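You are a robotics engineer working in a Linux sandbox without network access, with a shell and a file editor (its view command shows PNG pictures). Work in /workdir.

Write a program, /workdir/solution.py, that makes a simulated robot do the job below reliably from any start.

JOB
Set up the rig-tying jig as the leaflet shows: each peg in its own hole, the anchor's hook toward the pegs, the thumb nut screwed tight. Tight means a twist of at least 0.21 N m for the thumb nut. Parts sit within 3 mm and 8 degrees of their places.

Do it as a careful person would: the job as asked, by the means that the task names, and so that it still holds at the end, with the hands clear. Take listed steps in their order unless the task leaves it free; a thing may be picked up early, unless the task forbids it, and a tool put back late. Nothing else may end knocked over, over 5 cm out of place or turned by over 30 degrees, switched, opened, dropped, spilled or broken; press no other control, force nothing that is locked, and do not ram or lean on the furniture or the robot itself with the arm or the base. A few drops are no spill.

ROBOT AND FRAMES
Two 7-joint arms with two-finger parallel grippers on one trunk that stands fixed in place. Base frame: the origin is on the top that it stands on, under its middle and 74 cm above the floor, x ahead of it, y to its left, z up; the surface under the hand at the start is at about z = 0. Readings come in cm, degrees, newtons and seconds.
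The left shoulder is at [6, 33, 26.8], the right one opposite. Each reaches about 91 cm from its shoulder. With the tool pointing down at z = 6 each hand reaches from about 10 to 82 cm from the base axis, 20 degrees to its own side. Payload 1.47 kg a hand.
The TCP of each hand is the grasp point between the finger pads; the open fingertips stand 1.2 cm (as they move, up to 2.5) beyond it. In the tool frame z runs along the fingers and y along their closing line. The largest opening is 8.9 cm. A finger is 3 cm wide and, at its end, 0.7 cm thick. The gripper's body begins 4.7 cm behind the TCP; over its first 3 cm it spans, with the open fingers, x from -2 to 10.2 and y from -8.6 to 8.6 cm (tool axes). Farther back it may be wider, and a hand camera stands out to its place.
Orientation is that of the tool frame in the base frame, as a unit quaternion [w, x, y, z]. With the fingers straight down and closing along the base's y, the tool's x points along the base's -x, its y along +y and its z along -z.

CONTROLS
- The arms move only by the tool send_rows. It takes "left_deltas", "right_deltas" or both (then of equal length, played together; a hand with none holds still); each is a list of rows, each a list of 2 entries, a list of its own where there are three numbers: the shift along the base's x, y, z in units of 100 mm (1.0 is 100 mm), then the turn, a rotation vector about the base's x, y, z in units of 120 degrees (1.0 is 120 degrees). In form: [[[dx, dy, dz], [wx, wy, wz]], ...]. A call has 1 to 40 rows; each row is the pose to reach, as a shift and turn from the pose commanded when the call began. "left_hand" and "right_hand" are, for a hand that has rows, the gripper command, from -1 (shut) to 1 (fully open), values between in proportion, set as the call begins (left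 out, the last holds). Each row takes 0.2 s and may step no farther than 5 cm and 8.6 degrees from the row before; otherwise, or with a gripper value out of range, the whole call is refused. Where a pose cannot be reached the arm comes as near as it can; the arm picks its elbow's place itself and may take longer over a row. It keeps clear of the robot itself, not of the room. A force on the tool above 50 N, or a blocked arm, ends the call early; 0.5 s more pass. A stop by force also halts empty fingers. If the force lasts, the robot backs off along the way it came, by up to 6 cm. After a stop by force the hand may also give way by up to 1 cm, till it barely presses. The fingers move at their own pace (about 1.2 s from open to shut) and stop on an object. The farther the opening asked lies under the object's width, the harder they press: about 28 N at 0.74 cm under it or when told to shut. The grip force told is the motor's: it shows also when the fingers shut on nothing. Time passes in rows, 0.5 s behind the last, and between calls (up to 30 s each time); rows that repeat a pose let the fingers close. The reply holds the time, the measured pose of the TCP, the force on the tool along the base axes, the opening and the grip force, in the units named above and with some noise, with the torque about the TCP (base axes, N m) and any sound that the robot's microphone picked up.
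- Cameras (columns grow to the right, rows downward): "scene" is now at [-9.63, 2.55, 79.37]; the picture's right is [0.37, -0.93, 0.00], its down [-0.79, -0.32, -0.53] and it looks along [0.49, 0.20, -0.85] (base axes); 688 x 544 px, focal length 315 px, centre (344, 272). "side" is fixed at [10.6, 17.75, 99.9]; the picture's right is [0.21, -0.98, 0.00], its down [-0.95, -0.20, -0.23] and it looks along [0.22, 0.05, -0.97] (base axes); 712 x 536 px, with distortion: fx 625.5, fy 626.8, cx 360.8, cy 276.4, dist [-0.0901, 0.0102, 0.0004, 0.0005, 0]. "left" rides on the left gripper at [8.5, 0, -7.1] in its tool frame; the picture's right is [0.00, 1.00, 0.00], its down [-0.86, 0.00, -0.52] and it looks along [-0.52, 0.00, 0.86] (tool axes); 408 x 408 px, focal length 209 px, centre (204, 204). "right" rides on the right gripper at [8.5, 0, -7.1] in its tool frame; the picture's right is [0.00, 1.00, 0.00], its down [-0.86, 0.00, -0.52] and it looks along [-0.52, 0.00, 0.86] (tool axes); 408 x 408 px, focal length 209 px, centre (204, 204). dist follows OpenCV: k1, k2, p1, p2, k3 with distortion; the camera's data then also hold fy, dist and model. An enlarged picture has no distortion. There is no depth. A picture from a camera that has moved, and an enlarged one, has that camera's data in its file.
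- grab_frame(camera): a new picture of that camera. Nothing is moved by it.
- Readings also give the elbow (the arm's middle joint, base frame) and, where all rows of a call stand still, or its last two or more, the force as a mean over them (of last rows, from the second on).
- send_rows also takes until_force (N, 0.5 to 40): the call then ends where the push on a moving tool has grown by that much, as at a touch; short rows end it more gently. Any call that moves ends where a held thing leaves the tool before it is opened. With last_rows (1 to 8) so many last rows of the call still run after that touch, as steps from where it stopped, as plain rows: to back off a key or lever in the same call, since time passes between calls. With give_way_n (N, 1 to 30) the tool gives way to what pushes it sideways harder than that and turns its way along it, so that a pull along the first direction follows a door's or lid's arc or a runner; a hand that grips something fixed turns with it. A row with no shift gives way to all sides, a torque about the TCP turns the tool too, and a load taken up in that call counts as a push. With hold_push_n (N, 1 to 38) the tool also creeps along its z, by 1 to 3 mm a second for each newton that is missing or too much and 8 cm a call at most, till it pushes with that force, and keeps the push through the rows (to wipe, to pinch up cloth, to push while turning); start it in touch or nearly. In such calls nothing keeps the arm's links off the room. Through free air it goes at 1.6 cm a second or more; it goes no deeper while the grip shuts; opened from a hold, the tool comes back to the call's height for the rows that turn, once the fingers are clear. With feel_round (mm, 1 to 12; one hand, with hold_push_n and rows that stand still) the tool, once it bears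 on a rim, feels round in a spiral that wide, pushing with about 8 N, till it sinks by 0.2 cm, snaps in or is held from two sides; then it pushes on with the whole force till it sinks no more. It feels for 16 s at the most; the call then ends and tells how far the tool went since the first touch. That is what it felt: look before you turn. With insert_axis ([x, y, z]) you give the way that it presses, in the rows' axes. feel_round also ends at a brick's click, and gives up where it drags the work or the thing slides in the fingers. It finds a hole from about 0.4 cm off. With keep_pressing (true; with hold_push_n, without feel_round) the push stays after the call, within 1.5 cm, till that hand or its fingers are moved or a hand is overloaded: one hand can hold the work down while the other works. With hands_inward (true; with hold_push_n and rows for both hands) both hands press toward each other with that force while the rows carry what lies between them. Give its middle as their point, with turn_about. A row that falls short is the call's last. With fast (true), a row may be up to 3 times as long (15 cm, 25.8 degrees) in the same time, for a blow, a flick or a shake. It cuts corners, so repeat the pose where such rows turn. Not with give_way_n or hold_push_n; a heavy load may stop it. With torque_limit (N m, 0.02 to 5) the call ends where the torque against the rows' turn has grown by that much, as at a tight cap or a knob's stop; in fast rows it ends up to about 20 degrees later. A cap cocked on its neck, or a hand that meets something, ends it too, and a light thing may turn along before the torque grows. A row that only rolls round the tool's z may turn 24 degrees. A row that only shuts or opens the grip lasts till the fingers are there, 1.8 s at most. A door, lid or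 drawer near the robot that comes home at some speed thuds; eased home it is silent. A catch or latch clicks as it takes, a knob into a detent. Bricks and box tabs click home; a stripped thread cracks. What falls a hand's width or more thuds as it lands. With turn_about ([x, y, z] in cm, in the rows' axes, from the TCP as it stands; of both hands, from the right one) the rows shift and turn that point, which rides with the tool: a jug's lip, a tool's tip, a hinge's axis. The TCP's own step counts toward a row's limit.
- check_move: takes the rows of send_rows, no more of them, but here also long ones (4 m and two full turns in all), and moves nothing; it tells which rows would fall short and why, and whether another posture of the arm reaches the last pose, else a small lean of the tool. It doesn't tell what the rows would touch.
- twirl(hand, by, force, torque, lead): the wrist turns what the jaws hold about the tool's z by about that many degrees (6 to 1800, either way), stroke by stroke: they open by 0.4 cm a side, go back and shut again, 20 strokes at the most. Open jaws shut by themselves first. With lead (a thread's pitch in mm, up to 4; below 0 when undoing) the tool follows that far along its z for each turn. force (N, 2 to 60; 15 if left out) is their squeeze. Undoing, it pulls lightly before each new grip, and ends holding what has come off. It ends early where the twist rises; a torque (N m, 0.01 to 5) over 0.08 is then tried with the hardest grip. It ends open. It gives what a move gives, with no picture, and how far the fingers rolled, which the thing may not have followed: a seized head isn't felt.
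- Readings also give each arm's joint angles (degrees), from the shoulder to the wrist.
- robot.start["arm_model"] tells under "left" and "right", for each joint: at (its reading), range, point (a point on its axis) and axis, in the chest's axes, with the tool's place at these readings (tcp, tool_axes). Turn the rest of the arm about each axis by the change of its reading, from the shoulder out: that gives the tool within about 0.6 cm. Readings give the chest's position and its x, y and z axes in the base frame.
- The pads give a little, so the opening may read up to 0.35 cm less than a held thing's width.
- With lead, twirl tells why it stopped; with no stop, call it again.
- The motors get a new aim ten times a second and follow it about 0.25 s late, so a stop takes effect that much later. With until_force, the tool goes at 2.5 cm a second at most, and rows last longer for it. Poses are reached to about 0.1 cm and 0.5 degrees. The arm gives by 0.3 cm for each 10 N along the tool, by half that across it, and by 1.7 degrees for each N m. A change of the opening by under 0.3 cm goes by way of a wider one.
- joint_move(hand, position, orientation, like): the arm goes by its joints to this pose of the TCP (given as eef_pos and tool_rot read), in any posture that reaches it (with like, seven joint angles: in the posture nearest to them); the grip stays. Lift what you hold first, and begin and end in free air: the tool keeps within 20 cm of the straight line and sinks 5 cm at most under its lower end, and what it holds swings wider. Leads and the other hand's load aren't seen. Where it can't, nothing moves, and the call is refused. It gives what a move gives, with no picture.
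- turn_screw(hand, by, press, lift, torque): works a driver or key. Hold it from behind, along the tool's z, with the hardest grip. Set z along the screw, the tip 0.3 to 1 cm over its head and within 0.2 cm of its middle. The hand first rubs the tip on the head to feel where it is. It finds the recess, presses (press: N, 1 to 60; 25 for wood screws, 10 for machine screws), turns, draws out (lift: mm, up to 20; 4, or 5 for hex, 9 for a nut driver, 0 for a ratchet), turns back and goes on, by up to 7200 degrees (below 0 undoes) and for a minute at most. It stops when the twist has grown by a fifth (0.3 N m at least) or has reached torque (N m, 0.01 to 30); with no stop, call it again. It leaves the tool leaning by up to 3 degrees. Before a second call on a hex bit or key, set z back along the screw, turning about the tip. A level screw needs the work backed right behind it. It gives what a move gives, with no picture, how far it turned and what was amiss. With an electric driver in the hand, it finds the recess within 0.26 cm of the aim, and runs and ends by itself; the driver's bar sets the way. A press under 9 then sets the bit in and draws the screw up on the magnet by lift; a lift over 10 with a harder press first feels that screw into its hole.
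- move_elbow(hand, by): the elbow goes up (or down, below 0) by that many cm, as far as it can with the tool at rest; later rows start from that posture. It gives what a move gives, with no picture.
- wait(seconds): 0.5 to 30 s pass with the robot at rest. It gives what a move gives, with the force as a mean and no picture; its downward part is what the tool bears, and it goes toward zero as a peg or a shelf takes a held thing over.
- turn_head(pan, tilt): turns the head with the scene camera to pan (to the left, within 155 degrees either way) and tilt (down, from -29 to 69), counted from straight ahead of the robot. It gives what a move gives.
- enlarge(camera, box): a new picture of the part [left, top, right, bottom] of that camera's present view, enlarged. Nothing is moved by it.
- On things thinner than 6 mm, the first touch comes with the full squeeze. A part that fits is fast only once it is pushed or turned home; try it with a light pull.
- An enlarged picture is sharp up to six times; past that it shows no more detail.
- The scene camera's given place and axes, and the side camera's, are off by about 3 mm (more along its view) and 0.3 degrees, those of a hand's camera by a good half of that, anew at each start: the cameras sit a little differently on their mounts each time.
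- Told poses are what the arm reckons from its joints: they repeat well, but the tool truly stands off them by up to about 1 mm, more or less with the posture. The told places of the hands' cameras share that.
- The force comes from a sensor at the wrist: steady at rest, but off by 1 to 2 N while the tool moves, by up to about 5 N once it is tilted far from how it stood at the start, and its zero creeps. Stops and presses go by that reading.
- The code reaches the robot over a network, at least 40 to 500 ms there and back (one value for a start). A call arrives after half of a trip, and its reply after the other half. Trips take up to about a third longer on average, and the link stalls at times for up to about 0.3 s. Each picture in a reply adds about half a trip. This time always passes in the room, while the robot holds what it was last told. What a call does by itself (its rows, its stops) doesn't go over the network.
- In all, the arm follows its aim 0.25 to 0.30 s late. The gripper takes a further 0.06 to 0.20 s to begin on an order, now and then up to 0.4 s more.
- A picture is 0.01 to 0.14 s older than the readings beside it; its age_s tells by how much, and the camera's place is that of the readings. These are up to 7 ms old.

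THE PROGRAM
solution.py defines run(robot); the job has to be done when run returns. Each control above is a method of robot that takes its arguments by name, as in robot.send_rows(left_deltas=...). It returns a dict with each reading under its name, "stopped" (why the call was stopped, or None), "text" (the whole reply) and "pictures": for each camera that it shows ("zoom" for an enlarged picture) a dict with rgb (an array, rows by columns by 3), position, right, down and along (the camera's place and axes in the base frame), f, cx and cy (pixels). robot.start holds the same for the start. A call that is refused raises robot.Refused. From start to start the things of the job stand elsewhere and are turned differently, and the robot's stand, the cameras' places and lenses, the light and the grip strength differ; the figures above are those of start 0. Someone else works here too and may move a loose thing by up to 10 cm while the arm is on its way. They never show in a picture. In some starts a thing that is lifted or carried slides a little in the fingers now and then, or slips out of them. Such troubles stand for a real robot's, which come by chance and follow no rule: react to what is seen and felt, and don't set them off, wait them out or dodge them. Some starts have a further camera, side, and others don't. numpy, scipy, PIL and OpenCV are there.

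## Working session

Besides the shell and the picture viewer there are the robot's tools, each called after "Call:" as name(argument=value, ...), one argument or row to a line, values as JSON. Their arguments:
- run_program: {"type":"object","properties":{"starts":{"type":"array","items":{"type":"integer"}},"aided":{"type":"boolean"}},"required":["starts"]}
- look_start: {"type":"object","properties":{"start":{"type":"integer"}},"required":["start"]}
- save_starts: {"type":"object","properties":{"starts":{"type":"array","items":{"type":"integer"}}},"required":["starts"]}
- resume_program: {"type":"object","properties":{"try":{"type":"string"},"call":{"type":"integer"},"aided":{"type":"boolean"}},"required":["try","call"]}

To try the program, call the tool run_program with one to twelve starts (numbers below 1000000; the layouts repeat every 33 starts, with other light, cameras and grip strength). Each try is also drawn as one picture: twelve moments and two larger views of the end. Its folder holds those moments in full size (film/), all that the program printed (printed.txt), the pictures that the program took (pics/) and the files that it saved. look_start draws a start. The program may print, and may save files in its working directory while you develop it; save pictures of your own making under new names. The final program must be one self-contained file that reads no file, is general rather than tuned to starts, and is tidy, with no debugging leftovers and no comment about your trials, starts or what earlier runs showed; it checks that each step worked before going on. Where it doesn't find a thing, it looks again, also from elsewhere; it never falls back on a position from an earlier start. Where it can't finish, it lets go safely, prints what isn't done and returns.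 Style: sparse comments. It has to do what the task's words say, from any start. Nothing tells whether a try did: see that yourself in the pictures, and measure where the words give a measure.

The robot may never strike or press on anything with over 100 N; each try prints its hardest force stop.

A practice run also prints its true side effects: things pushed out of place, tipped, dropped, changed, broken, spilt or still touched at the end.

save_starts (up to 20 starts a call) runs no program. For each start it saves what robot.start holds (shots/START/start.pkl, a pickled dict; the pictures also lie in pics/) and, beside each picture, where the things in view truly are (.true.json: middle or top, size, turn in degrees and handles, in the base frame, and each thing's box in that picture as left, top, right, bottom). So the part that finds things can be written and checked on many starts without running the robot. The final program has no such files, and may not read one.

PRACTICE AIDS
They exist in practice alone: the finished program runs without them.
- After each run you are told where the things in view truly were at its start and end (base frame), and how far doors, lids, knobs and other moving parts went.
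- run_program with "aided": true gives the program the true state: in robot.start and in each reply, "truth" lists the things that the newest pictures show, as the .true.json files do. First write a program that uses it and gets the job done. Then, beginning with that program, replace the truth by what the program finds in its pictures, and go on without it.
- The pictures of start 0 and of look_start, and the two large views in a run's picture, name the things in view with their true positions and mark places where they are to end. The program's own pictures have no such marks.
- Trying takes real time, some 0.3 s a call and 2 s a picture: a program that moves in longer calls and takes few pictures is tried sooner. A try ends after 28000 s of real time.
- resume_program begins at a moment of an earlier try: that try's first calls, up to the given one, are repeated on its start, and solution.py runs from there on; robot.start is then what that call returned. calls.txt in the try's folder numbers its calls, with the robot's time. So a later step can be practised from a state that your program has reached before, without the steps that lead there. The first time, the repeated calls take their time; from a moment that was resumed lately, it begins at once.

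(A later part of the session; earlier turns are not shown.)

```bash
cd /workdir; cat probe_lib.py; cat summ.py; cat tile.py; cat meas.py; cat solution.py; ls runs shots/0 shots/0/pics
```

```text
import time, pickle
import numpy as np
from scipy.spatial.transform import Rotation as Rot
def q2R(q): return Rot.from_quat([q[1],q[2],q[3],q[0]]).as_matrix()
def R2q(R):
    x,y,z,w=Rot.from_matrix(R).as_quat(); return [float(w),float(x),float(y),float(z)]
def rz(a): return Rot.from_euler('z',a,degrees=True).as_matrix()
def ry(a): return Rot.from_euler('y',a,degrees=True).as_matrix()
def rx(a): return Rot.from_euler('x',a,degrees=True).as_matrix()
DOWN=np.diag([-1.,1,-1])
class B:
    def __init__(s,robot):
        s.r=robot; s.last=robot.start
        s.cmd={h:s.pose(h) for h in('left','right')}
    def pose(s,h): return np.array(s.last[h+'_eef_pos']),q2R(s.last[h+'_tool_rot'])
    def call(s,name,**k):
        t=time.time(); r=getattr(s.r,name)(**k)
        if 'left_eef_pos' in r: s.last=r
        print(name,{a:b for a,b in k.items() if 'deltas' not in a},'%.1fs'%(time.time()-t),r.get('stopped'),list(r.get('pictures',{})))
        return r
    def move(s,h,p,R=None,grip=None,step=4.0,**k):
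        p0,R0=s.cmd[h]; R=R0 if R is None else R; p=np.array(p,float)
        w=Rot.from_matrix(R@R0.T).as_rotvec(degrees=True)
        n=int(max(1,np.ceil(np.linalg.norm(p-p0)/step),np.ceil(np.linalg.norm(w)/8)))
        rows=[[list(map(float,(p-p0)*i/n/10)),list(map(float,w*i/n/120))] for i in range(1,n+1)]
        k[h+'_deltas']=rows
        if grip is not None: k[h+'_hand']=grip
        r=s.call('send_rows',**k); s.cmd[h]=(p,R)
        if r.get('stopped'): s.cmd[h]=s.pose(h)
        print('   ',np.round(s.pose(h)[0]-p,2), r[h+'_joint angles'])
        return r
    def look_pose(s,target,dist,yaw,tilt=0):
        R=rz(yaw)@ry(tilt)@DOWN
        al=R@np.array([-.5165,0,.8563]); c=np.array(target)-al*dist
        return c-R@np.array([8.5,0,-7.1]),R
def jm(b,h,p,R,like=None):
    k=dict(hand=h,position=[float(v) for v in p],orientation=R2q(R))
    if like is not None: k['like']=[float(v) for v in like]
    try:
        r=b.call('joint_move',**k)
    except b.r.Refused as e:
        print('refused',e); return None
    b.cmd[h]=b.pose(h); print('   ',np.round(b.pose(h)[0]-p,2), r[h+'_joint angles'], r['t'])
    return r
def zoom_at(b,h,pt,half=34):
    p,R=b.pose(h); c=p+R@np.array([8.5,0,-7.1]); d=R.T@(np.array(pt)-c)
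    al=d@np.array([-.5165,0,.8563]); u=204+209.1*d[1]/al; v=204+209.1*(d@np.array([-.8563,0,-.5165]))/al
    u=int(np.clip(u,half,408-half)); v=int(np.clip(v,half,408-half))
    return b.call('enlarge',camera=h,box=[u-half,v-half,u+half,v+half])
import pickle, json, glob, sys
for s in map(int, sys.argv[1:]):
    d = pickle.load(open(f'shots/{s}/start.pkl','rb'))
    th = {}
    for f in glob.glob(f'shots/{s}/pics/*.true.json'):
        for t in json.load(open(f))['things']:
            th[(t['name'], tuple(t['centre']))] = t
    print('==', s, list(d['pictures']), d['left_eef_pos'], d['right_eef_pos'], d['head pan, tilt'], d['chest position'], d['pictures']['scene']['position'], d['pictures']['scene']['f'], d['pictures']['scene']['rgb'].shape, d['pictures']['left']['rgb'].shape,d['pictures']['left']['f'])
    for k,t in sorted(th.items()):
        if 'size' in t: print('   ', t['name'], t['centre'], t['size'], t['yaw'], t['tilt'], t['foot_top_z'])
        else: print('   ', t['name'], t['centre'])
import cv2, numpy as np, sys, os
out=sys.argv[1]; n=int(sys.argv[2]); sz=int(sys.argv[3])
ims=[]
for f in sys.argv[4:]:
    im=cv2.imread(f); h,w=im.shape[:2]; s=sz/max(h,w)
    im=cv2.resize(im,(int(w*s),int(h*s)),interpolation=cv2.INTER_AREA if s<1 else cv2.INTER_CUBIC)
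    c=np.zeros((sz,sz,3),np.uint8); c[:im.shape[0],:im.shape[1]]=im
    cv2.putText(c,os.path.basename(f)[:-4],(4,16),0,.5,(255,0,255),1); ims.append(c)
while len(ims)%n: ims.append(ims[0]*0)
cv2.imwrite(out,np.vstack([np.hstack(ims[i:i+n]) for i in range(0,len(ims),n)]))
import json, cv2, numpy as np
np.set_printoptions(precision=3,suppress=True,linewidth=150)
def load(path):
    c=json.load(open(path+'.json')); c['rgb']=cv2.imread(path+'.png')[:,:,::-1].copy(); return c
def ray(c,u,v):
    return np.array(c['along'])+np.array(c['right'])*(u-c['cx'])/c['f']+np.array(c['down'])*(v-c['cy'])/c['f']
def ortho(c,o,ex,ey,xr,yr,ppc=100):
    xs=np.arange(xr[0],xr[1],1/ppc); ys=np.arange(yr[1],yr[0],-1/ppc)
    P=np.array(o)+xs[None,:,None]*np.array(ex)+ys[:,None,None]*np.array(ey)-c['position']
    z=P@c['along']; u=c['cx']+c['f']*(P@c['right'])/z-.5; v=c['cy']+c['f']*(P@c['down'])/z-.5
    im=cv2.remap(c['rgb'][:,:,::-1].copy(),u.astype('f4'),v.astype('f4'),cv2.INTER_CUBIC)
    im=(255*(im/255.)**.7).astype('u1'); ov=im.copy()
    for x in np.arange(np.ceil(xr[0]*2)/2,xr[1],.5):
        i=int(round((x-xr[0])*ppc)); cv2.line(ov,(i,0),(i,im.shape[0]),(255,0,255) if x%1==0 else (255,255,0),1)
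        if x%1==0: cv2.putText(im,'%g'%x,(i+2,12),0,.4,(0,0,255),1);cv2.putText(ov,'%g'%x,(i+2,12),0,.4,(0,0,255),1)
    for y in np.arange(np.ceil(yr[0]*2)/2,yr[1],.5):
        i=int(round((yr[1]-y)*ppc)); cv2.line(ov,(0,i),(im.shape[1],i),(255,0,255) if y%1==0 else (255,255,0),1)
        if y%1==0: cv2.putText(im,'%g'%y,(2,i-2),0,.4,(0,0,255),1);cv2.putText(ov,'%g'%y,(2,i-2),0,.4,(0,0,255),1)
    return cv2.addWeighted(im,.65,ov,.35,0)
def d(a): return np.array([np.cos(np.radians(a)),np.sin(np.radians(a)),0])
Z=np.array([0,0,1.])
"""Sets up the rig-tying jig after its leaflet. Lengths in cm, angles in degrees, poses as 4x4 matrices."""
import itertools
from types import SimpleNamespace

import cv2
import numpy as np
from scipy.optimize import least_squares
from scipy.spatial.transform import Rotation

X, Y, Z = np.eye(3)
HANDS = ("left", "right")


class Trouble(Exception):
    """A step did not work out; it may be tried again."""


# ---------------------------------------------------------------- geometry

def unit(v):
    return v / np.maximum(np.linalg.norm(v, axis=-1, keepdims=True), 1e-12)


def shift(x=0.0, y=0.0, z=0.0):
    pose = np.eye(4)
    pose[:3, 3] = x, y, z
    return pose


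def turn(axis, angle, about=(0.0, 0.0, 0.0)):
    """Turn(s) about a line; angle may be an array."""
    a = np.radians(np.asarray(angle, float))[..., None, None]
    k = np.cross(np.eye(3), axis)
    rot = np.eye(3) + np.sin(a) * k + (1 - np.cos(a)) * (k @ k)
    pose = np.zeros(rot.shape[:-2] + (4, 4))
    pose[..., :3, :3], pose[..., :3, 3], pose[..., 3, 3] = rot, about - rot @ about, 1
    return pose


def frame(point, z, x):
    """The pose at point with this z axis and its x axis as near to x as can be."""
    z = unit(np.asarray(z, float))
    y = unit(np.cross(z, x))
    pose = np.eye(4)
    pose[:3] = np.column_stack([np.cross(y, z), y, z, point])
    return pose


def nudge(pose, step, about):
    """Shifts a pose by step[:3] and turns it about a point by the vector step[3:] (radians)."""
    move = np.eye(4)
    move[:3, :3] = Rotation.from_rotvec(step[3:6]).as_matrix()
    move[:3, 3] = about - move[:3, :3] @ about + step[:3]
    return move @ pose


def carry(pose, points):
    return np.asarray(points) @ np.swapaxes(pose[..., :3, :3], -1, -2) + (
        pose[..., None, :3, 3] if np.ndim(points) > 1 else pose[..., :3, 3])


def inverse(pose):
    return np.linalg.inv(pose)


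def angle_between(a, b):
    return np.degrees(np.arccos(np.clip(np.sum(unit(a) * unit(b), -1), -1, 1)))


def turn_between(a, b):
    return Rotation.from_matrix(b[:3, :3] @ a[:3, :3].T).as_rotvec(degrees=True)


def heading(v):
    return np.degrees(np.arctan2(v[..., 1], v[..., 0]))


def wrap(angle, period=360.0):
    return (angle + period / 2) % period - period / 2


def balls(start, end, radius, count):
    return np.column_stack([np.linspace(start, end, count), np.full(count, radius)])


DOWN = turn(Y, 180)
# ---------------------------------------------------------------- the robot's body

HOME = np.array([0.0, 0, 0, 90, 0, 90, 0])
# Balls (x, y, z, radius) round the right arm's links in the posture HOME, from its shoulder.
LINK_BALLS = (
    np.vstack([balls([0, 0, -24], [0, 0, -12], 4.7, 5), [[0, 0, -29.5, 7.0]]]),
    np.vstack([balls([0, -1, -8], [0, -2.5, 0], 4.8, 3), [[0, 2.5, 0, 4.8]]]),
    np.vstack([balls([0, 5, 0], [0, 8.5, 0], 4.9, 2), balls([0, 8.5, 4], [0, 8.5, 12], 4.7, 3),
               balls([0, 5, 12.5], [0, 0, 12.5], 4.8, 2), [[0, 0, 17, 4.7]]]),
    np.vstack([balls([0.5, 0.5, 21.5], [5.2, 3, 29.3], 4.6, 3), [[5.2, -1.5, 29.3, 4.5]]]),
    np.vstack([balls([5.2, -6.5, 29.3], [13, -7, 37], 4.4, 3), balls([14.5, -3, 37], [16, 1.5, 37], 4.5, 2),
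               [[22, 0, 37, 4.3]]]),
    np.vstack([balls([26, 0, 37], [29, 0, 37], 4.3, 2), balls([31, -5, 37], [39.5, -7, 37], 3.6, 3)]),
    np.vstack([[[39.5, -1, 37, 3.9], [43, 0, 37, 4.3]], balls([47.1, 0, 38.5], [47.1, 0, 32], 4.1, 3)]),
)
MAST = np.vstack([[[0, 0, 0, 5.2], [0, 0, 4, 4.5], [4, 0, 9, 3.2]], balls([-1, 0, 9], [-8, 0, 75], 3.0, 18)])
# Coarse balls round the hand, in the tool frame.
HAND_BALLS = np.vstack([
    [[0, 0, -16.5, 4.1], [8.9, 0, -8.2, 2.4], [5.5, 0, -10.5, 1.5], [-4.5, 0, -10, 2.7]],
    balls([0, -2, -12.5], [0, 2, -12.5], 3.8, 2), balls([0, -2.8, -7.8], [0, 2.8, -7.8], 3.6, 3),
    balls([0, -5.8, -5], [0, 5.8, -5], 1.7, 2), balls([0, -2.6, -2.5], [0, 2.6, -2.5], 2.0, 2),
    balls([0, -1.6, 0.9], [0, 1.6, 0.9], 1.9, 2)])
FULL_OPENING = 8.9
LENS = np.array([8.5, 0.0, -7.1])
LENS_AXES = np.array([[0, 1, 0], [-0.856, 0, -0.517], [-0.517, 0, 0.856]])


def finger_tip(opening):
    """How far the fingertips stand beyond the TCP; the fingers swing on links 5.5 cm long."""
    return np.sqrt(5.5 ** 2 - (opening / 2 - 0.85) ** 2) - 2.96


def hand_points(opening):
    """Fine balls round the hand at this opening, in the tool frame; the fingers' come first."""
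    tip, inner = finger_tip(opening), opening / 2
    finger = [[x, inner + 0.35, tip - z, 0.35] for x in np.linspace(-1.25, 1.25, 5) for z in (0.35, 1, 1.8, 2.7, 3.6)]
    finger += [[x, inner + 0.9, tip - z, 0.45] for x in (-0.4, 0.4) for z in (1.2, 2, 3, 4)]
    finger += [[x, inner + 1.1, tip - 4.6, 0.7] for x in (-0.8, 0.8)]
    finger += [[0, inner + 1.1 + y, tip - 4.6 - z, 0.9] for y, z in ((1, 1), (2.2, 2), (3.3, 2.8))]
    finger = np.array(finger)
    body = [[x, y, -5.9, 1.2] for x in (-1.5, 1.5) for y in np.linspace(-4.2, 4.2, 5)]
    body += [[x, y, z, 0.5] for x, z in ((7.6, -7.9), (9.4, -7.2), (10.2, -8.6)) for y in (-0.9, 0.9)]
    body += [[-5.2, y, z, 0.5] for y in (-1.4, 1.4) for z in (-8.7, -11.4)]
    return np.vstack([finger, finger * [1, -1, 1, 1], body, HAND_BALLS[[0, 2, 4, 5, 6, 7, 8]]])


def ball_gap(a, b):
    """Least gap between the sets of balls a (..., n, 4) and b (..., m, 4)."""
    apart = np.linalg.norm(a[..., :, None, :3] - b[..., None, :, :3], axis=-1)
    return (apart - a[..., :, None, 3] - b[..., None, :, 3]).min((-1, -2))


def carry_balls(pose, group):
    centres = carry(pose, group[:, :3])
    return np.concatenate([centres, np.broadcast_to(group[:, 3:], centres.shape[:-1] + (1,))], -1)


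class Arm:
    """Kinematics and shape of one arm."""

    def __init__(self, start, hand):
        model = start["arm_model"][hand]
        self.range = np.array(model["range"])
        self.axis = unit(np.array(model["axis"]))
        self.point = np.array(model["point"]) + start["chest position"]
        tool = frame(np.add(model["tcp"], start["chest position"]), model["tool_axes"][2], model["tool_axes"][0])
        links = self.links(2 * HOME - model["at"])
        self.axis = np.array([link[:3, :3] @ a for link, a in zip(links, self.axis)])
        self.point = np.array([carry(link, p) for link, p in zip(links, self.point)])
        self.tool = links[7] @ tool
        self.shoulder = self.point[1]
        self.side = 1 if hand == "right" else -1
        self.shape = [group * [1, self.side, 1, 1] + np.append(self.shoulder, 0) for group in LINK_BALLS]
        self.shape.append(carry_balls(self.tool, HAND_BALLS))

    def links(self, joints):
        moved = [np.broadcast_to(np.eye(4), np.shape(joints)[:-1] + (4, 4))]
        for i in range(7):
            moved.append(moved[-1] @ turn(self.axis[i], joints[..., i] - HOME[i], self.point[i]))
        return moved

    def pose(self, joints):
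        return self.links(joints)[7] @ self.tool

    def body(self, joints):
        return [carry_balls(link, group) for link, group in zip(self.links(joints), self.shape)]

    def slack(self, joints):
        return np.minimum(joints - self.range[:, 0], self.range[:, 1] - joints).min(-1)

    def postures(self, pose, rolls=np.arange(-168.0, 169, 6)):
        """All joint angles that give this tool pose, at these angles of the last joint."""
        sixth = pose @ inverse(self.tool) @ turn(self.axis[6], -rolls, self.point[6])
        wrist = carry(sixth, self.point[5]) - self.shoulder
        upper, fore = (self.point[3] - self.shoulder)[::2], (self.point[5] - self.point[3])[::2]
        a, b = np.linalg.norm(upper), np.linalg.norm(fore)
        bend = (np.sum(wrist ** 2, -1) - a * a - b * b) / (2 * a * b)
        elbow = np.degrees(np.arccos(np.clip(bend, -1, 1)) - np.arccos(upper @ fore / a / b))
        fourth = turn(self.axis[3], elbow, self.point[3])
        reach, along = unit(carry(fourth, self.point[5]) - self.shoulder), unit(wrist)
        forearm = fourth[:, :3, :3] @ X
        c = np.sum(forearm * reach, -1)
        normal = unit(forearm - c[:, None] * reach)
        hinge = sixth[:, :3, :3] @ Y
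        lean = np.sum(hinge * along, -1)
        first = unit(hinge - lean[:, None] * along)
        swivel = -c * lean / np.sqrt(np.maximum((1 - c * c) * (1 - lean * lean), 1e-12))
        valid = (np.abs(bend) < 1) & (np.abs(swivel) < 1)
        found = []
        for way, flip in itertools.product((1, -1), repeat=2):
            n = swivel[:, None] * first + way * np.sqrt(np.maximum(1 - swivel ** 2, 0))[:, None] * np.cross(along, first)
            third = np.stack([along, n, np.cross(along, n)], -1) @ np.stack([reach, normal, np.cross(reach, normal)], -2)
            rest = np.swapaxes(third @ fourth[:, :3, :3], 1, 2) @ sixth[:, :3, :3]
            joints = np.degrees(np.column_stack([
                self.side * np.arctan2(flip * third[:, 1, 2], flip * third[:, 0, 2]),
                flip * np.arccos(np.clip(third[:, 2, 2], -1, 1)),
                self.side * np.arctan2(flip * third[:, 2, 1], -flip * third[:, 2, 0]), np.radians(elbow),
                self.side * np.arctan2(rest[:, 2, 1], rest[:, 1, 1]), np.arctan2(rest[:, 0, 2], rest[:, 0, 0]),
                np.radians(rolls)])) + HOME * [1, 1, 1, 1, 1, 1, 0]
            joints[:, 5] = wrap(joints[:, 5])
            found.append(joints[valid & (self.slack(joints) > 0)])
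        return np.vstack(found)

    def own_gap(self, body):
        trunk = np.concatenate(body[:3], -2)
        gaps = [ball_gap(np.concatenate(body[5:], -2), trunk), ball_gap(np.concatenate(body[6:], -2), body[3]),
                ball_gap(body[7], body[4]), ball_gap(np.concatenate(body[3:5], -2), np.concatenate(body[:2], -2)),
                ball_gap(body[7][..., 1:, :], body[5]) + 1.5, ball_gap(body[2][..., 2:, :], body[0]) + 1.5]
        return np.min(gaps, 0)
import time, pickle
import numpy as np
from scipy.spatial.transform import Rotation as Rot
def q2R(q): return Rot.from_quat([q[1],q[2],q[3],q[0]]).as_matrix()
def R2q(R):
    x,y,z,w=Rot.from_matrix(R).as_quat(); return [float(w),float(x),float(y),float(z)]
def rz(a): return Rot.from_euler('z',a,degrees=True).as_matrix()
def ry(a): return Rot.from_euler('y',a,degrees=True).as_matrix()
def rx(a): return Rot.from_euler('x',a,degrees=True).as_matrix()
D3=np.diag([-1.,1,-1])
class B:
    def __init__(s,robot):
        s.r=robot; s.last=robot.start
        s.cmd={h:s.pose(h) for h in('left','right')}
    def pose(s,h): return np.array(s.last[h+'_eef_pos']),q2R(s.last[h+'_tool_rot'])
    def call(s,name,**k):
        t=time.time(); r=getattr(s.r,name)(**k)
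        if 'left_eef_pos' in r: s.last=r
        print(name,{a:b for a,b in k.items() if 'deltas' not in a},'%.1fs'%(time.time()-t),r.get('stopped'),list(r.get('pictures',{})))
        return r
    def move(s,h,p,R=None,grip=None,step=4.0,**k):
        p0,R0=s.cmd[h]; R=R0 if R is None else R; p=np.array(p,float)
        w=Rot.from_matrix(R@R0.T).as_rotvec(degrees=True)
        n=int(max(1,np.ceil(np.linalg.norm(p-p0)/step),np.ceil(np.linalg.norm(w)/8)))
        rows=[[list(map(float,(p-p0)*i/n/10)),list(map(float,w*i/n/120))] for i in range(1,n+1)]
        k[h+'_deltas']=rows
        if grip is not None: k[h+'_hand']=grip
        r=s.call('send_rows',**k); s.cmd[h]=(p,R)
        if r.get('stopped'): s.cmd[h]=s.pose(h)
        print('   ',np.round(s.pose(h)[0]-p,2), r[h+'_joint angles'])
        return r
    def look_pose(s,target,dist,yaw,tilt=0):
        R=rz(yaw)@ry(tilt)@D3
        al=R@np.array([-.5165,0,.8563]); c=np.array(target)-al*dist
        return c-R@np.array([8.5,0,-7.1]),R
def jm(b,h,p,R,like=None):
    k=dict(hand=h,position=[float(v) for v in p],orientation=R2q(R))
    if like is not None: k['like']=[float(v) for v in like]
    try:
        r=b.call('joint_move',**k)
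    except b.r.Refused as e:
        print('refused',e); return None
    b.cmd[h]=b.pose(h); print('   ',np.round(b.pose(h)[0]-p,2), r[h+'_joint angles'], r['t'])
    return r
def zoom_at(b,h,pt,half=34):
    p,R=b.pose(h); c=p+R@np.array([8.5,0,-7.1]); d=R.T@(np.array(pt)-c)
    al=d@np.array([-.5165,0,.8563]); u=204+209.1*d[1]/al; v=204+209.1*(d@np.array([-.8563,0,-.5165]))/al
    u=int(np.clip(u,half,408-half)); v=int(np.clip(v,half,408-half))
    return b.call('enlarge',camera=h,box=[u-half,v-half,u+half,v+half])
def run(robot):
    np.set_printoptions(precision=1,suppress=True,linewidth=150)
    b=B(robot); arms={h:Arm(robot.start,h) for h in HANDS}
    def J(h): return np.array(b.last[h+'_joint angles'])
    def gaps(h):
        o='left' if h=='right' else 'right'
        B_=arms[h].body(J(h)); O=np.vstack(arms[o].body(J(o)))
        al=np.vstack(B_[1:])
        print('GAPS own %.1f other %.1f mast %.1f'%(arms[h].own_gap(B_),ball_gap(al,O),ball_gap(al,MAST)),J(h),b.pose(h)[0])
    def goq(h,q):
        T=arms[h].pose(np.array(q,float)); r=jm(b,h,T[:3,3],T[:3,:3],like=q); print('  want',np.array(q)); gaps(h)
    def go(h,p,R):
        T=np.eye(4);T[:3,:3]=R;T[:3,3]=p;Q=arms[h].postures(T)
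        c=np.abs(Q-[30,0,0,120,0,60,0])@[.3,.3,1,0,1,0,.2]-10*np.minimum(arms[h].own_gap(arms[h].body(Q)),6)
        goq(h,Q[c.argmin()])
    def push(h,p):
        p0=b.pose(h)[0]; b.cmd[h]=b.pose(h)
        r=b.move(h,p,step=1.5,until_force=5); print(r['text'].split('\nt:')[0][:300] if not r['text'].startswith('t:') else [l for l in r['text'].split('\n') if 'short' in l]); gaps(h); b.cmd[h]=b.pose(h); b.move(h,p0)
    P=[70,-15,-160,105,0,60,0]
    goq('left',P)
    b.move('right',b.pose('right')[0],grip=-.4)
    go('right',[22,22,10],rz(150)@D3); push('right',[9,30,10])
    go('right',[22,22,10],rz(60)@D3); push('right',[9,30,10])
    go('right',[24,38,8],rz(140)@ry(-35)@D3); push('right',[9,38,8])
    go('right',[22,-3,10],rz(180)@D3); push('right',[3,0,10])
    go('right',[22,-3,10],rz(0)@D3); push('right',[3,0,10])
    goq('right',P)
    b.call('grab_frame',camera='scene')
    b.move('left',b.pose('left')[0],grip=-.4)
    for yaw,t in((180,0),(90,0),(180,-35),(0,35),(180,-55)):
        go('left',[30,33,10],rz(yaw)@ry(t)@D3); push('left',[10,33,10])
runs:
002_start0
003_start8
004_start11
005_start11
006_start6
007_start6

shots/0:
pics
start.pkl

shots/0/pics:
000_left.json
000_left.png
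000_left.true.json
000_right.json
000_right.png
000_right.true.json
000_scene.json
000_scene.png
000_scene.true.json
000_side.json
000_side.png
000_side.true.json
```

View /workdir/start0/pics/000_scene.png

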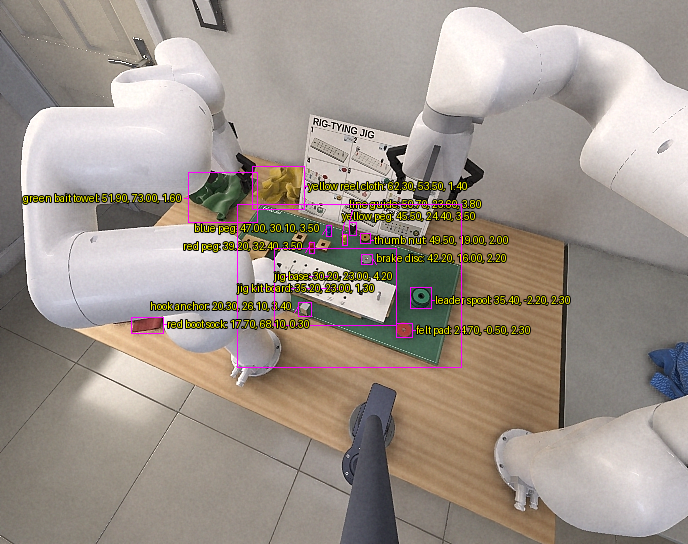

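```bash
cd /workdir; ls runs/005_start11/pics/*.png runs/003_start8/pics/*.png runs/004_start11/pics/*.png | tr '\n' ' '; python summ.py 0 2; cat shots/0/pics/000_scene.true.json | head -c 2500
```

```text
runs/003_start8/pics/000_left.png runs/003_start8/pics/000_right.png runs/003_start8/pics/000_scene.png runs/003_start8/pics/000_side.png runs/003_start8/pics/003_scene.png runs/003_start8/pics/004_zoom.png runs/003_start8/pics/008_right.png runs/003_start8/pics/010_right.png runs/003_start8/pics/012_right.png runs/003_start8/pics/015_right.png runs/003_start8/pics/017_right.png runs/003_start8/pics/019_right.png runs/003_start8/pics/023_zoom.png runs/003_start8/pics/025_zoom.png runs/003_start8/pics/027_zoom.png runs/003_start8/pics/030_zoom.png runs/003_start8/pics/032_zoom.png runs/004_start11/pics/000_left.png runs/004_start11/pics/000_right.png runs/004_start11/pics/000_scene.png runs/004_start11/pics/000_side.png runs/004_start11/pics/004_scene.png runs/004_start11/pics/005_zoom.png runs/004_start11/pics/006_zoom.png runs/004_start11/pics/008_scene.png runs/004_start11/pics/010_scene.png runs/004_start11/pics/012_scene.png runs/004_start11/pics/014_scene.png runs/004_start11/pics/016_scene.png runs/004_start11/pics/018_scene.png runs/004_start11/pics/022_right.png runs/004_start11/pics/024_right.png runs/004_start11/pics/026_right.png runs/004_start11/pics/027_scene.png runs/005_start11/pics/000_left.png runs/005_start11/pics/000_right.png runs/005_start11/pics/000_scene.png runs/005_start11/pics/000_side.png runs/005_start11/pics/004_zoom.png runs/005_start11/pics/006_zoom.png runs/005_start11/pics/008_zoom.png runs/005_start11/pics/011_zoom.png runs/005_start11/pics/013_zoom.png runs/005_start11/pics/016_zoom.png runs/005_start11/pics/018_zoom.png runs/005_start11/pics/021_zoom.png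 runs/005_start11/pics/023_zoom.png runs/005_start11/pics/026_zoom.png runs/005_start11/pics/028_zoom.png runs/005_start11/pics/031_zoom.png runs/005_start11/pics/033_zoom.png runs/005_start11/pics/036_zoom.png runs/005_start11/pics/038_zoom.png runs/005_start11/pics/040_zoom.png runs/005_start11/pics/043_right.png runs/005_start11/pics/044_zoom.png runs/005_start11/pics/045_zoom.png runs/005_start11/pics/046_zoom.png runs/005_start11/pics/048_zoom.png runs/005_start11/pics/050_zoom.png runs/005_start11/pics/055_right.png runs/005_start11/pics/056_zoom.png runs/005_start11/pics/059_right.png runs/005_start11/pics/060_zoom.png runs/005_start11/pics/063_right.png runs/005_start11/pics/064_zoom.png runs/005_start11/pics/067_right.png runs/005_start11/pics/068_zoom.png == 0 ['scene', 'right', 'left', 'side'] [33.95, 48.87, 28.26] [38.86, 4.76, 36.03] [21.8, 58.2] [0.01, -0.01, 26.79] [-9.63  2.55 79.37] 315.0 (544, 688, 3) (408, 408, 3) 209.1
    blue peg [33.1, 59.3, 0.7] [1.4, 1.4, 4.5] 13.0 90 [-0.2, 1.6]
    blue peg [47.0, 30.1, 3.5] [1.4, 1.4, 4.5] 82.0 0 [1.2, 5.7]
    brake disc [42.2, 16.0, 2.2] [3.2, 3.0, 0.2] -90.0 0 [2.1, 2.4]
    felt pad [24.7, -0.5, 2.3] [4.0, 3.8, 0.3] -90.0 0 [2.1, 2.4]
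    green bait towel [51.9, 73.0, 1.6]
    green peg [29.7, 52.0, 3.6] [1.4, 1.4, 4.5] -90.0 0 [1.3, 5.8]
    hook anchor [20.3, 26.1, 3.4] [3.3, 2.0, 4.3] 83.0 0 [1.2, 5.5]
    jig base [30.2, 23.0, 4.2] [36.0, 11.6, 6.0] -90.0 0 [1.2, 7.2]
    jig kit board [35.2, 23.0, 1.3] [68.0, 32.0, 2.6] -90.0 0 [0.0, 2.6]
    leader spool [35.4, -2.2, 2.3] [5.4, 5.3, 2.2] 28.0 0 [1.2, 3.4]
    line guide [50.7, 23.6, 3.8] [1.6, 1.6, 5.1] -15.0 0 [1.2, 6.3]
    red boot sock [17.7, 68.1, 0.3]
    red peg [39.2, 32.4, 3.5] [1.4, 1.4, 4.5] -93.0 0 [1.2, 5.7]
    thumb nut [49.5, 19.0, 2.0] [3.0, 3.0, 1.5] 40.0 0 [1.2, 2.7]
    yellow peg [45.5, 24.4, 3.5] [1.4, 1.4, 4.5] -34.0 0 [1.2, 5.7]
    yellow reel cloth [62.3, 53.5, 1.4]
== 2 ['scene', 'right', 'left', 'side'] [6.79, 73.04, 32.34] [39.01, 3.48, 28.94] [34.0, 50.9] [-0.0, -0.01, 26.79] [-9.68  4.26 80.3 ] 286.4 (544, 688, 3) (408, 408, 3) 209.1
    blue peg [36.2, 57.7, 2.3] [1.4, 1.4, 4.5] -107.0 0 [0.0, 4.5]
    blue peg [47.9, 46.0, 3.5] [1.4, 1.4, 4.5] -55.0 0 [1.2, 5.7]
    brake disc [42.2, 16.0, 2.2] [3.2, 3.0, 0.2] -90.0 0 [2.1, 2.4]
    felt pad [24.7, -0.5, 2.3] [4.0, 3.8, 0.3] -90.0 0 [2.1, 2.4]
    hook anchor [43.3, 34.2, 3.4] [3.3, 2.0, 4.3] -136.0 0 [1.2, 5.5]
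    jig base [30.2, 23.0, 4.2] [36.0, 11.6, 6.0] -90.0 0 [1.2, 7.2]
    jig kit board [35.2, 23.0, 1.3] [68.0, 32.0, 2.6] -90.0 0 [0.0, 2.6]
    jig leaflet [62.7, 21.7, 13.3] [42.0, 19.3, 26.5] -91.0 0 [0.0, 26.5]
    leader spool [18.1, 24.4, 2.0] [5.4, 5.3, 2.2] 83.0 20 [-0.1, 4.0]
    line guide [16.8, 54.7, 0.8] [1.6, 1.6, 5.1] -159.0 90 [0.0, 1.6]
    red boot sock [17.7, 68.1, 0.3]
    red boot sock [17.7, 74.4, 0.5]
    red peg [15.7, 16.9, 2.3] [1.4, 1.4, 4.5] 19.0 0 [0.0, 4.5]
    red peg [17.5, 49.3, 0.7] [1.4, 1.4, 4.5] 179.0 90 [0.0, 1.4]
    thumb nut [48.0, 3.3, 2.0] [3.0, 3.0, 1.5] 158.0 0 [1.2, 2.7]
    yellow peg [16.9, 38.6, 0.7] [1.4, 1.4, 4.5] -104.0 90 [-0.1, 1.5]
{"time_s": 0.0, "things": [{"name": "red peg", "centre": [39.2, 32.4, 3.5], "size": [1.4, 1.4, 4.5], "yaw": -93.0, "tilt": 0, "foot_top_z": [1.2, 5.7], "box": [309, 242, 314, 253]}, {"name": "blue peg", "centre": [33.1, 59.3, 0.7], "size": [1.4, 1.4, 4.5], "yaw": 13.0, "tilt": 90, "foot_top_z": [-0.2, 1.6]}, {"name": "yellow peg", "centre": [45.5, 24.4, 3.5], "size": [1.4, 1.4, 4.5], "yaw": -34.0, "tilt": 0, "foot_top_z": [1.2, 5.7], "box": [342, 234, 347, 245]}, {"name": "blue peg", "centre": [47.0, 30.1, 3.5], "size": [1.4, 1.4, 4.5], "yaw": 82.0, "tilt": 0, "foot_top_z": [1.2, 5.7], "box": [326, 225, 331, 236]}, {"name": "hook anchor", "centre": [20.3, 26.1, 3.4], "size": [3.3, 2.0, 4.3], "yaw": 83.0, "tilt": 0, "foot_top_z": [1.2, 5.5], "box": [298, 302, 311, 316]}, {"name": "line guide", "centre": [50.7, 23.6, 3.8], "size": [1.6, 1.6, 5.1], "yaw": -15.0, "tilt": 0, "foot_top_z": [1.2, 6.3], "box": [349, 222, 356, 235]}, {"name": "felt pad", "centre": [24.7, -0.5, 2.3], "size": [4.0, 3.8, 0.3], "yaw": -90.0, "tilt": 0, "foot_top_z": [2.1, 2.4], "box": [396, 323, 412, 337]}, {"name": "leader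 spool", "centre": [35.4, -2.2, 2.3], "size": [5.4, 5.3, 2.2], "yaw": 28.0, "tilt": 0, "foot_top_z": [1.2, 3.4], "box": [410, 287, 431, 308]}, {"name": "brake disc", "centre": [42.2, 16.0, 2.2], "size": [3.2, 3.0, 0.2], "yaw": -90.0, "tilt": 0, "foot_top_z": [2.1, 2.4], "box": [361, 254, 372, 264]}, {"name": "thumb nut", "centre": [49.5, 19.0, 2.0], "size": [3.0, 3.0, 1.5], "yaw": 40.0, "tilt": 0, "foot_top_z": [1.2, 2.7], "box": [360, 233, 370, 243]}, {"name": "green peg", "centre": [29.7, 52.0, 3.6], "size": [1.4, 1.4, 4.5], "yaw": -90.0, "tilt": 0, "foot_top_z": [1.3, 5.8]}, {"name": "jig kit board", "centre": [35.2, 23.0, 1.3], "size": [68.0, 32.0, 2.6], "yaw": -90.0, "tilt": 0, "foot_top_z": [0.0, 2.6], "box": [237, 204, 461, 367]}, {"name": "jig base", "centre": [30.2, 23.0, 4.2], "size": [36.0, 11.6, 6.0], "yaw": -90.0, "tilt": 0, "foot_top_z": [1.2, 7.2], "box": [274, 248, 396, 325]}, {"name": "red boot sock", "centre": [17.7, 68.1, 0.3], "corners": [[-1.8, 66.6, 0.2], [2.0, 60.0, 0.6], [35.4, 63.3, 0.6], [34.4, 69.1, 0.4]], "top_z": 1.0, "own_corners": [[35.8, 63.8, 0.6], [18.3, 76.5, 0.1], [-1.8, 66.6, 0.2], [2.0, 60.0, 0.6]], "lies_open": 1.0, "neck": [20.5, 67.0, 0.2], "box": [131, 317, 163, 333]}, {"name": "yellow reel cloth", "centre": [62.3, 53.5, 1.4], "corners": [[54.8, 62.9, 0.1], [53.9, 46.5, 0.1], [68.3, 45.3, 0.1], [69.6, 63.9, 0.1]], "top_z": 4.
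```

```bash
cd /workdir; P=runs/005_start11/pics; python tile.py v/a.png 5 340 $P/004_zoom.png $P/008_zoom.png $P/011_zoom.png $P/016_zoom.png $P/021_zoom.png $P/026_zoom.png $P/031_zoom.png $P/036_zoom.png $P/040_zoom.png $P/043_right.png $P/044_zoom.png $P/046_zoom.png $P/055_right.png $P/056_zoom.png $P/060_zoom.png; python tile.py v/b.png 2 800 runs/004_start11/pics/005_zoom.png runs/004_start11/pics/006_zoom.png
```

```text
(no output)
```

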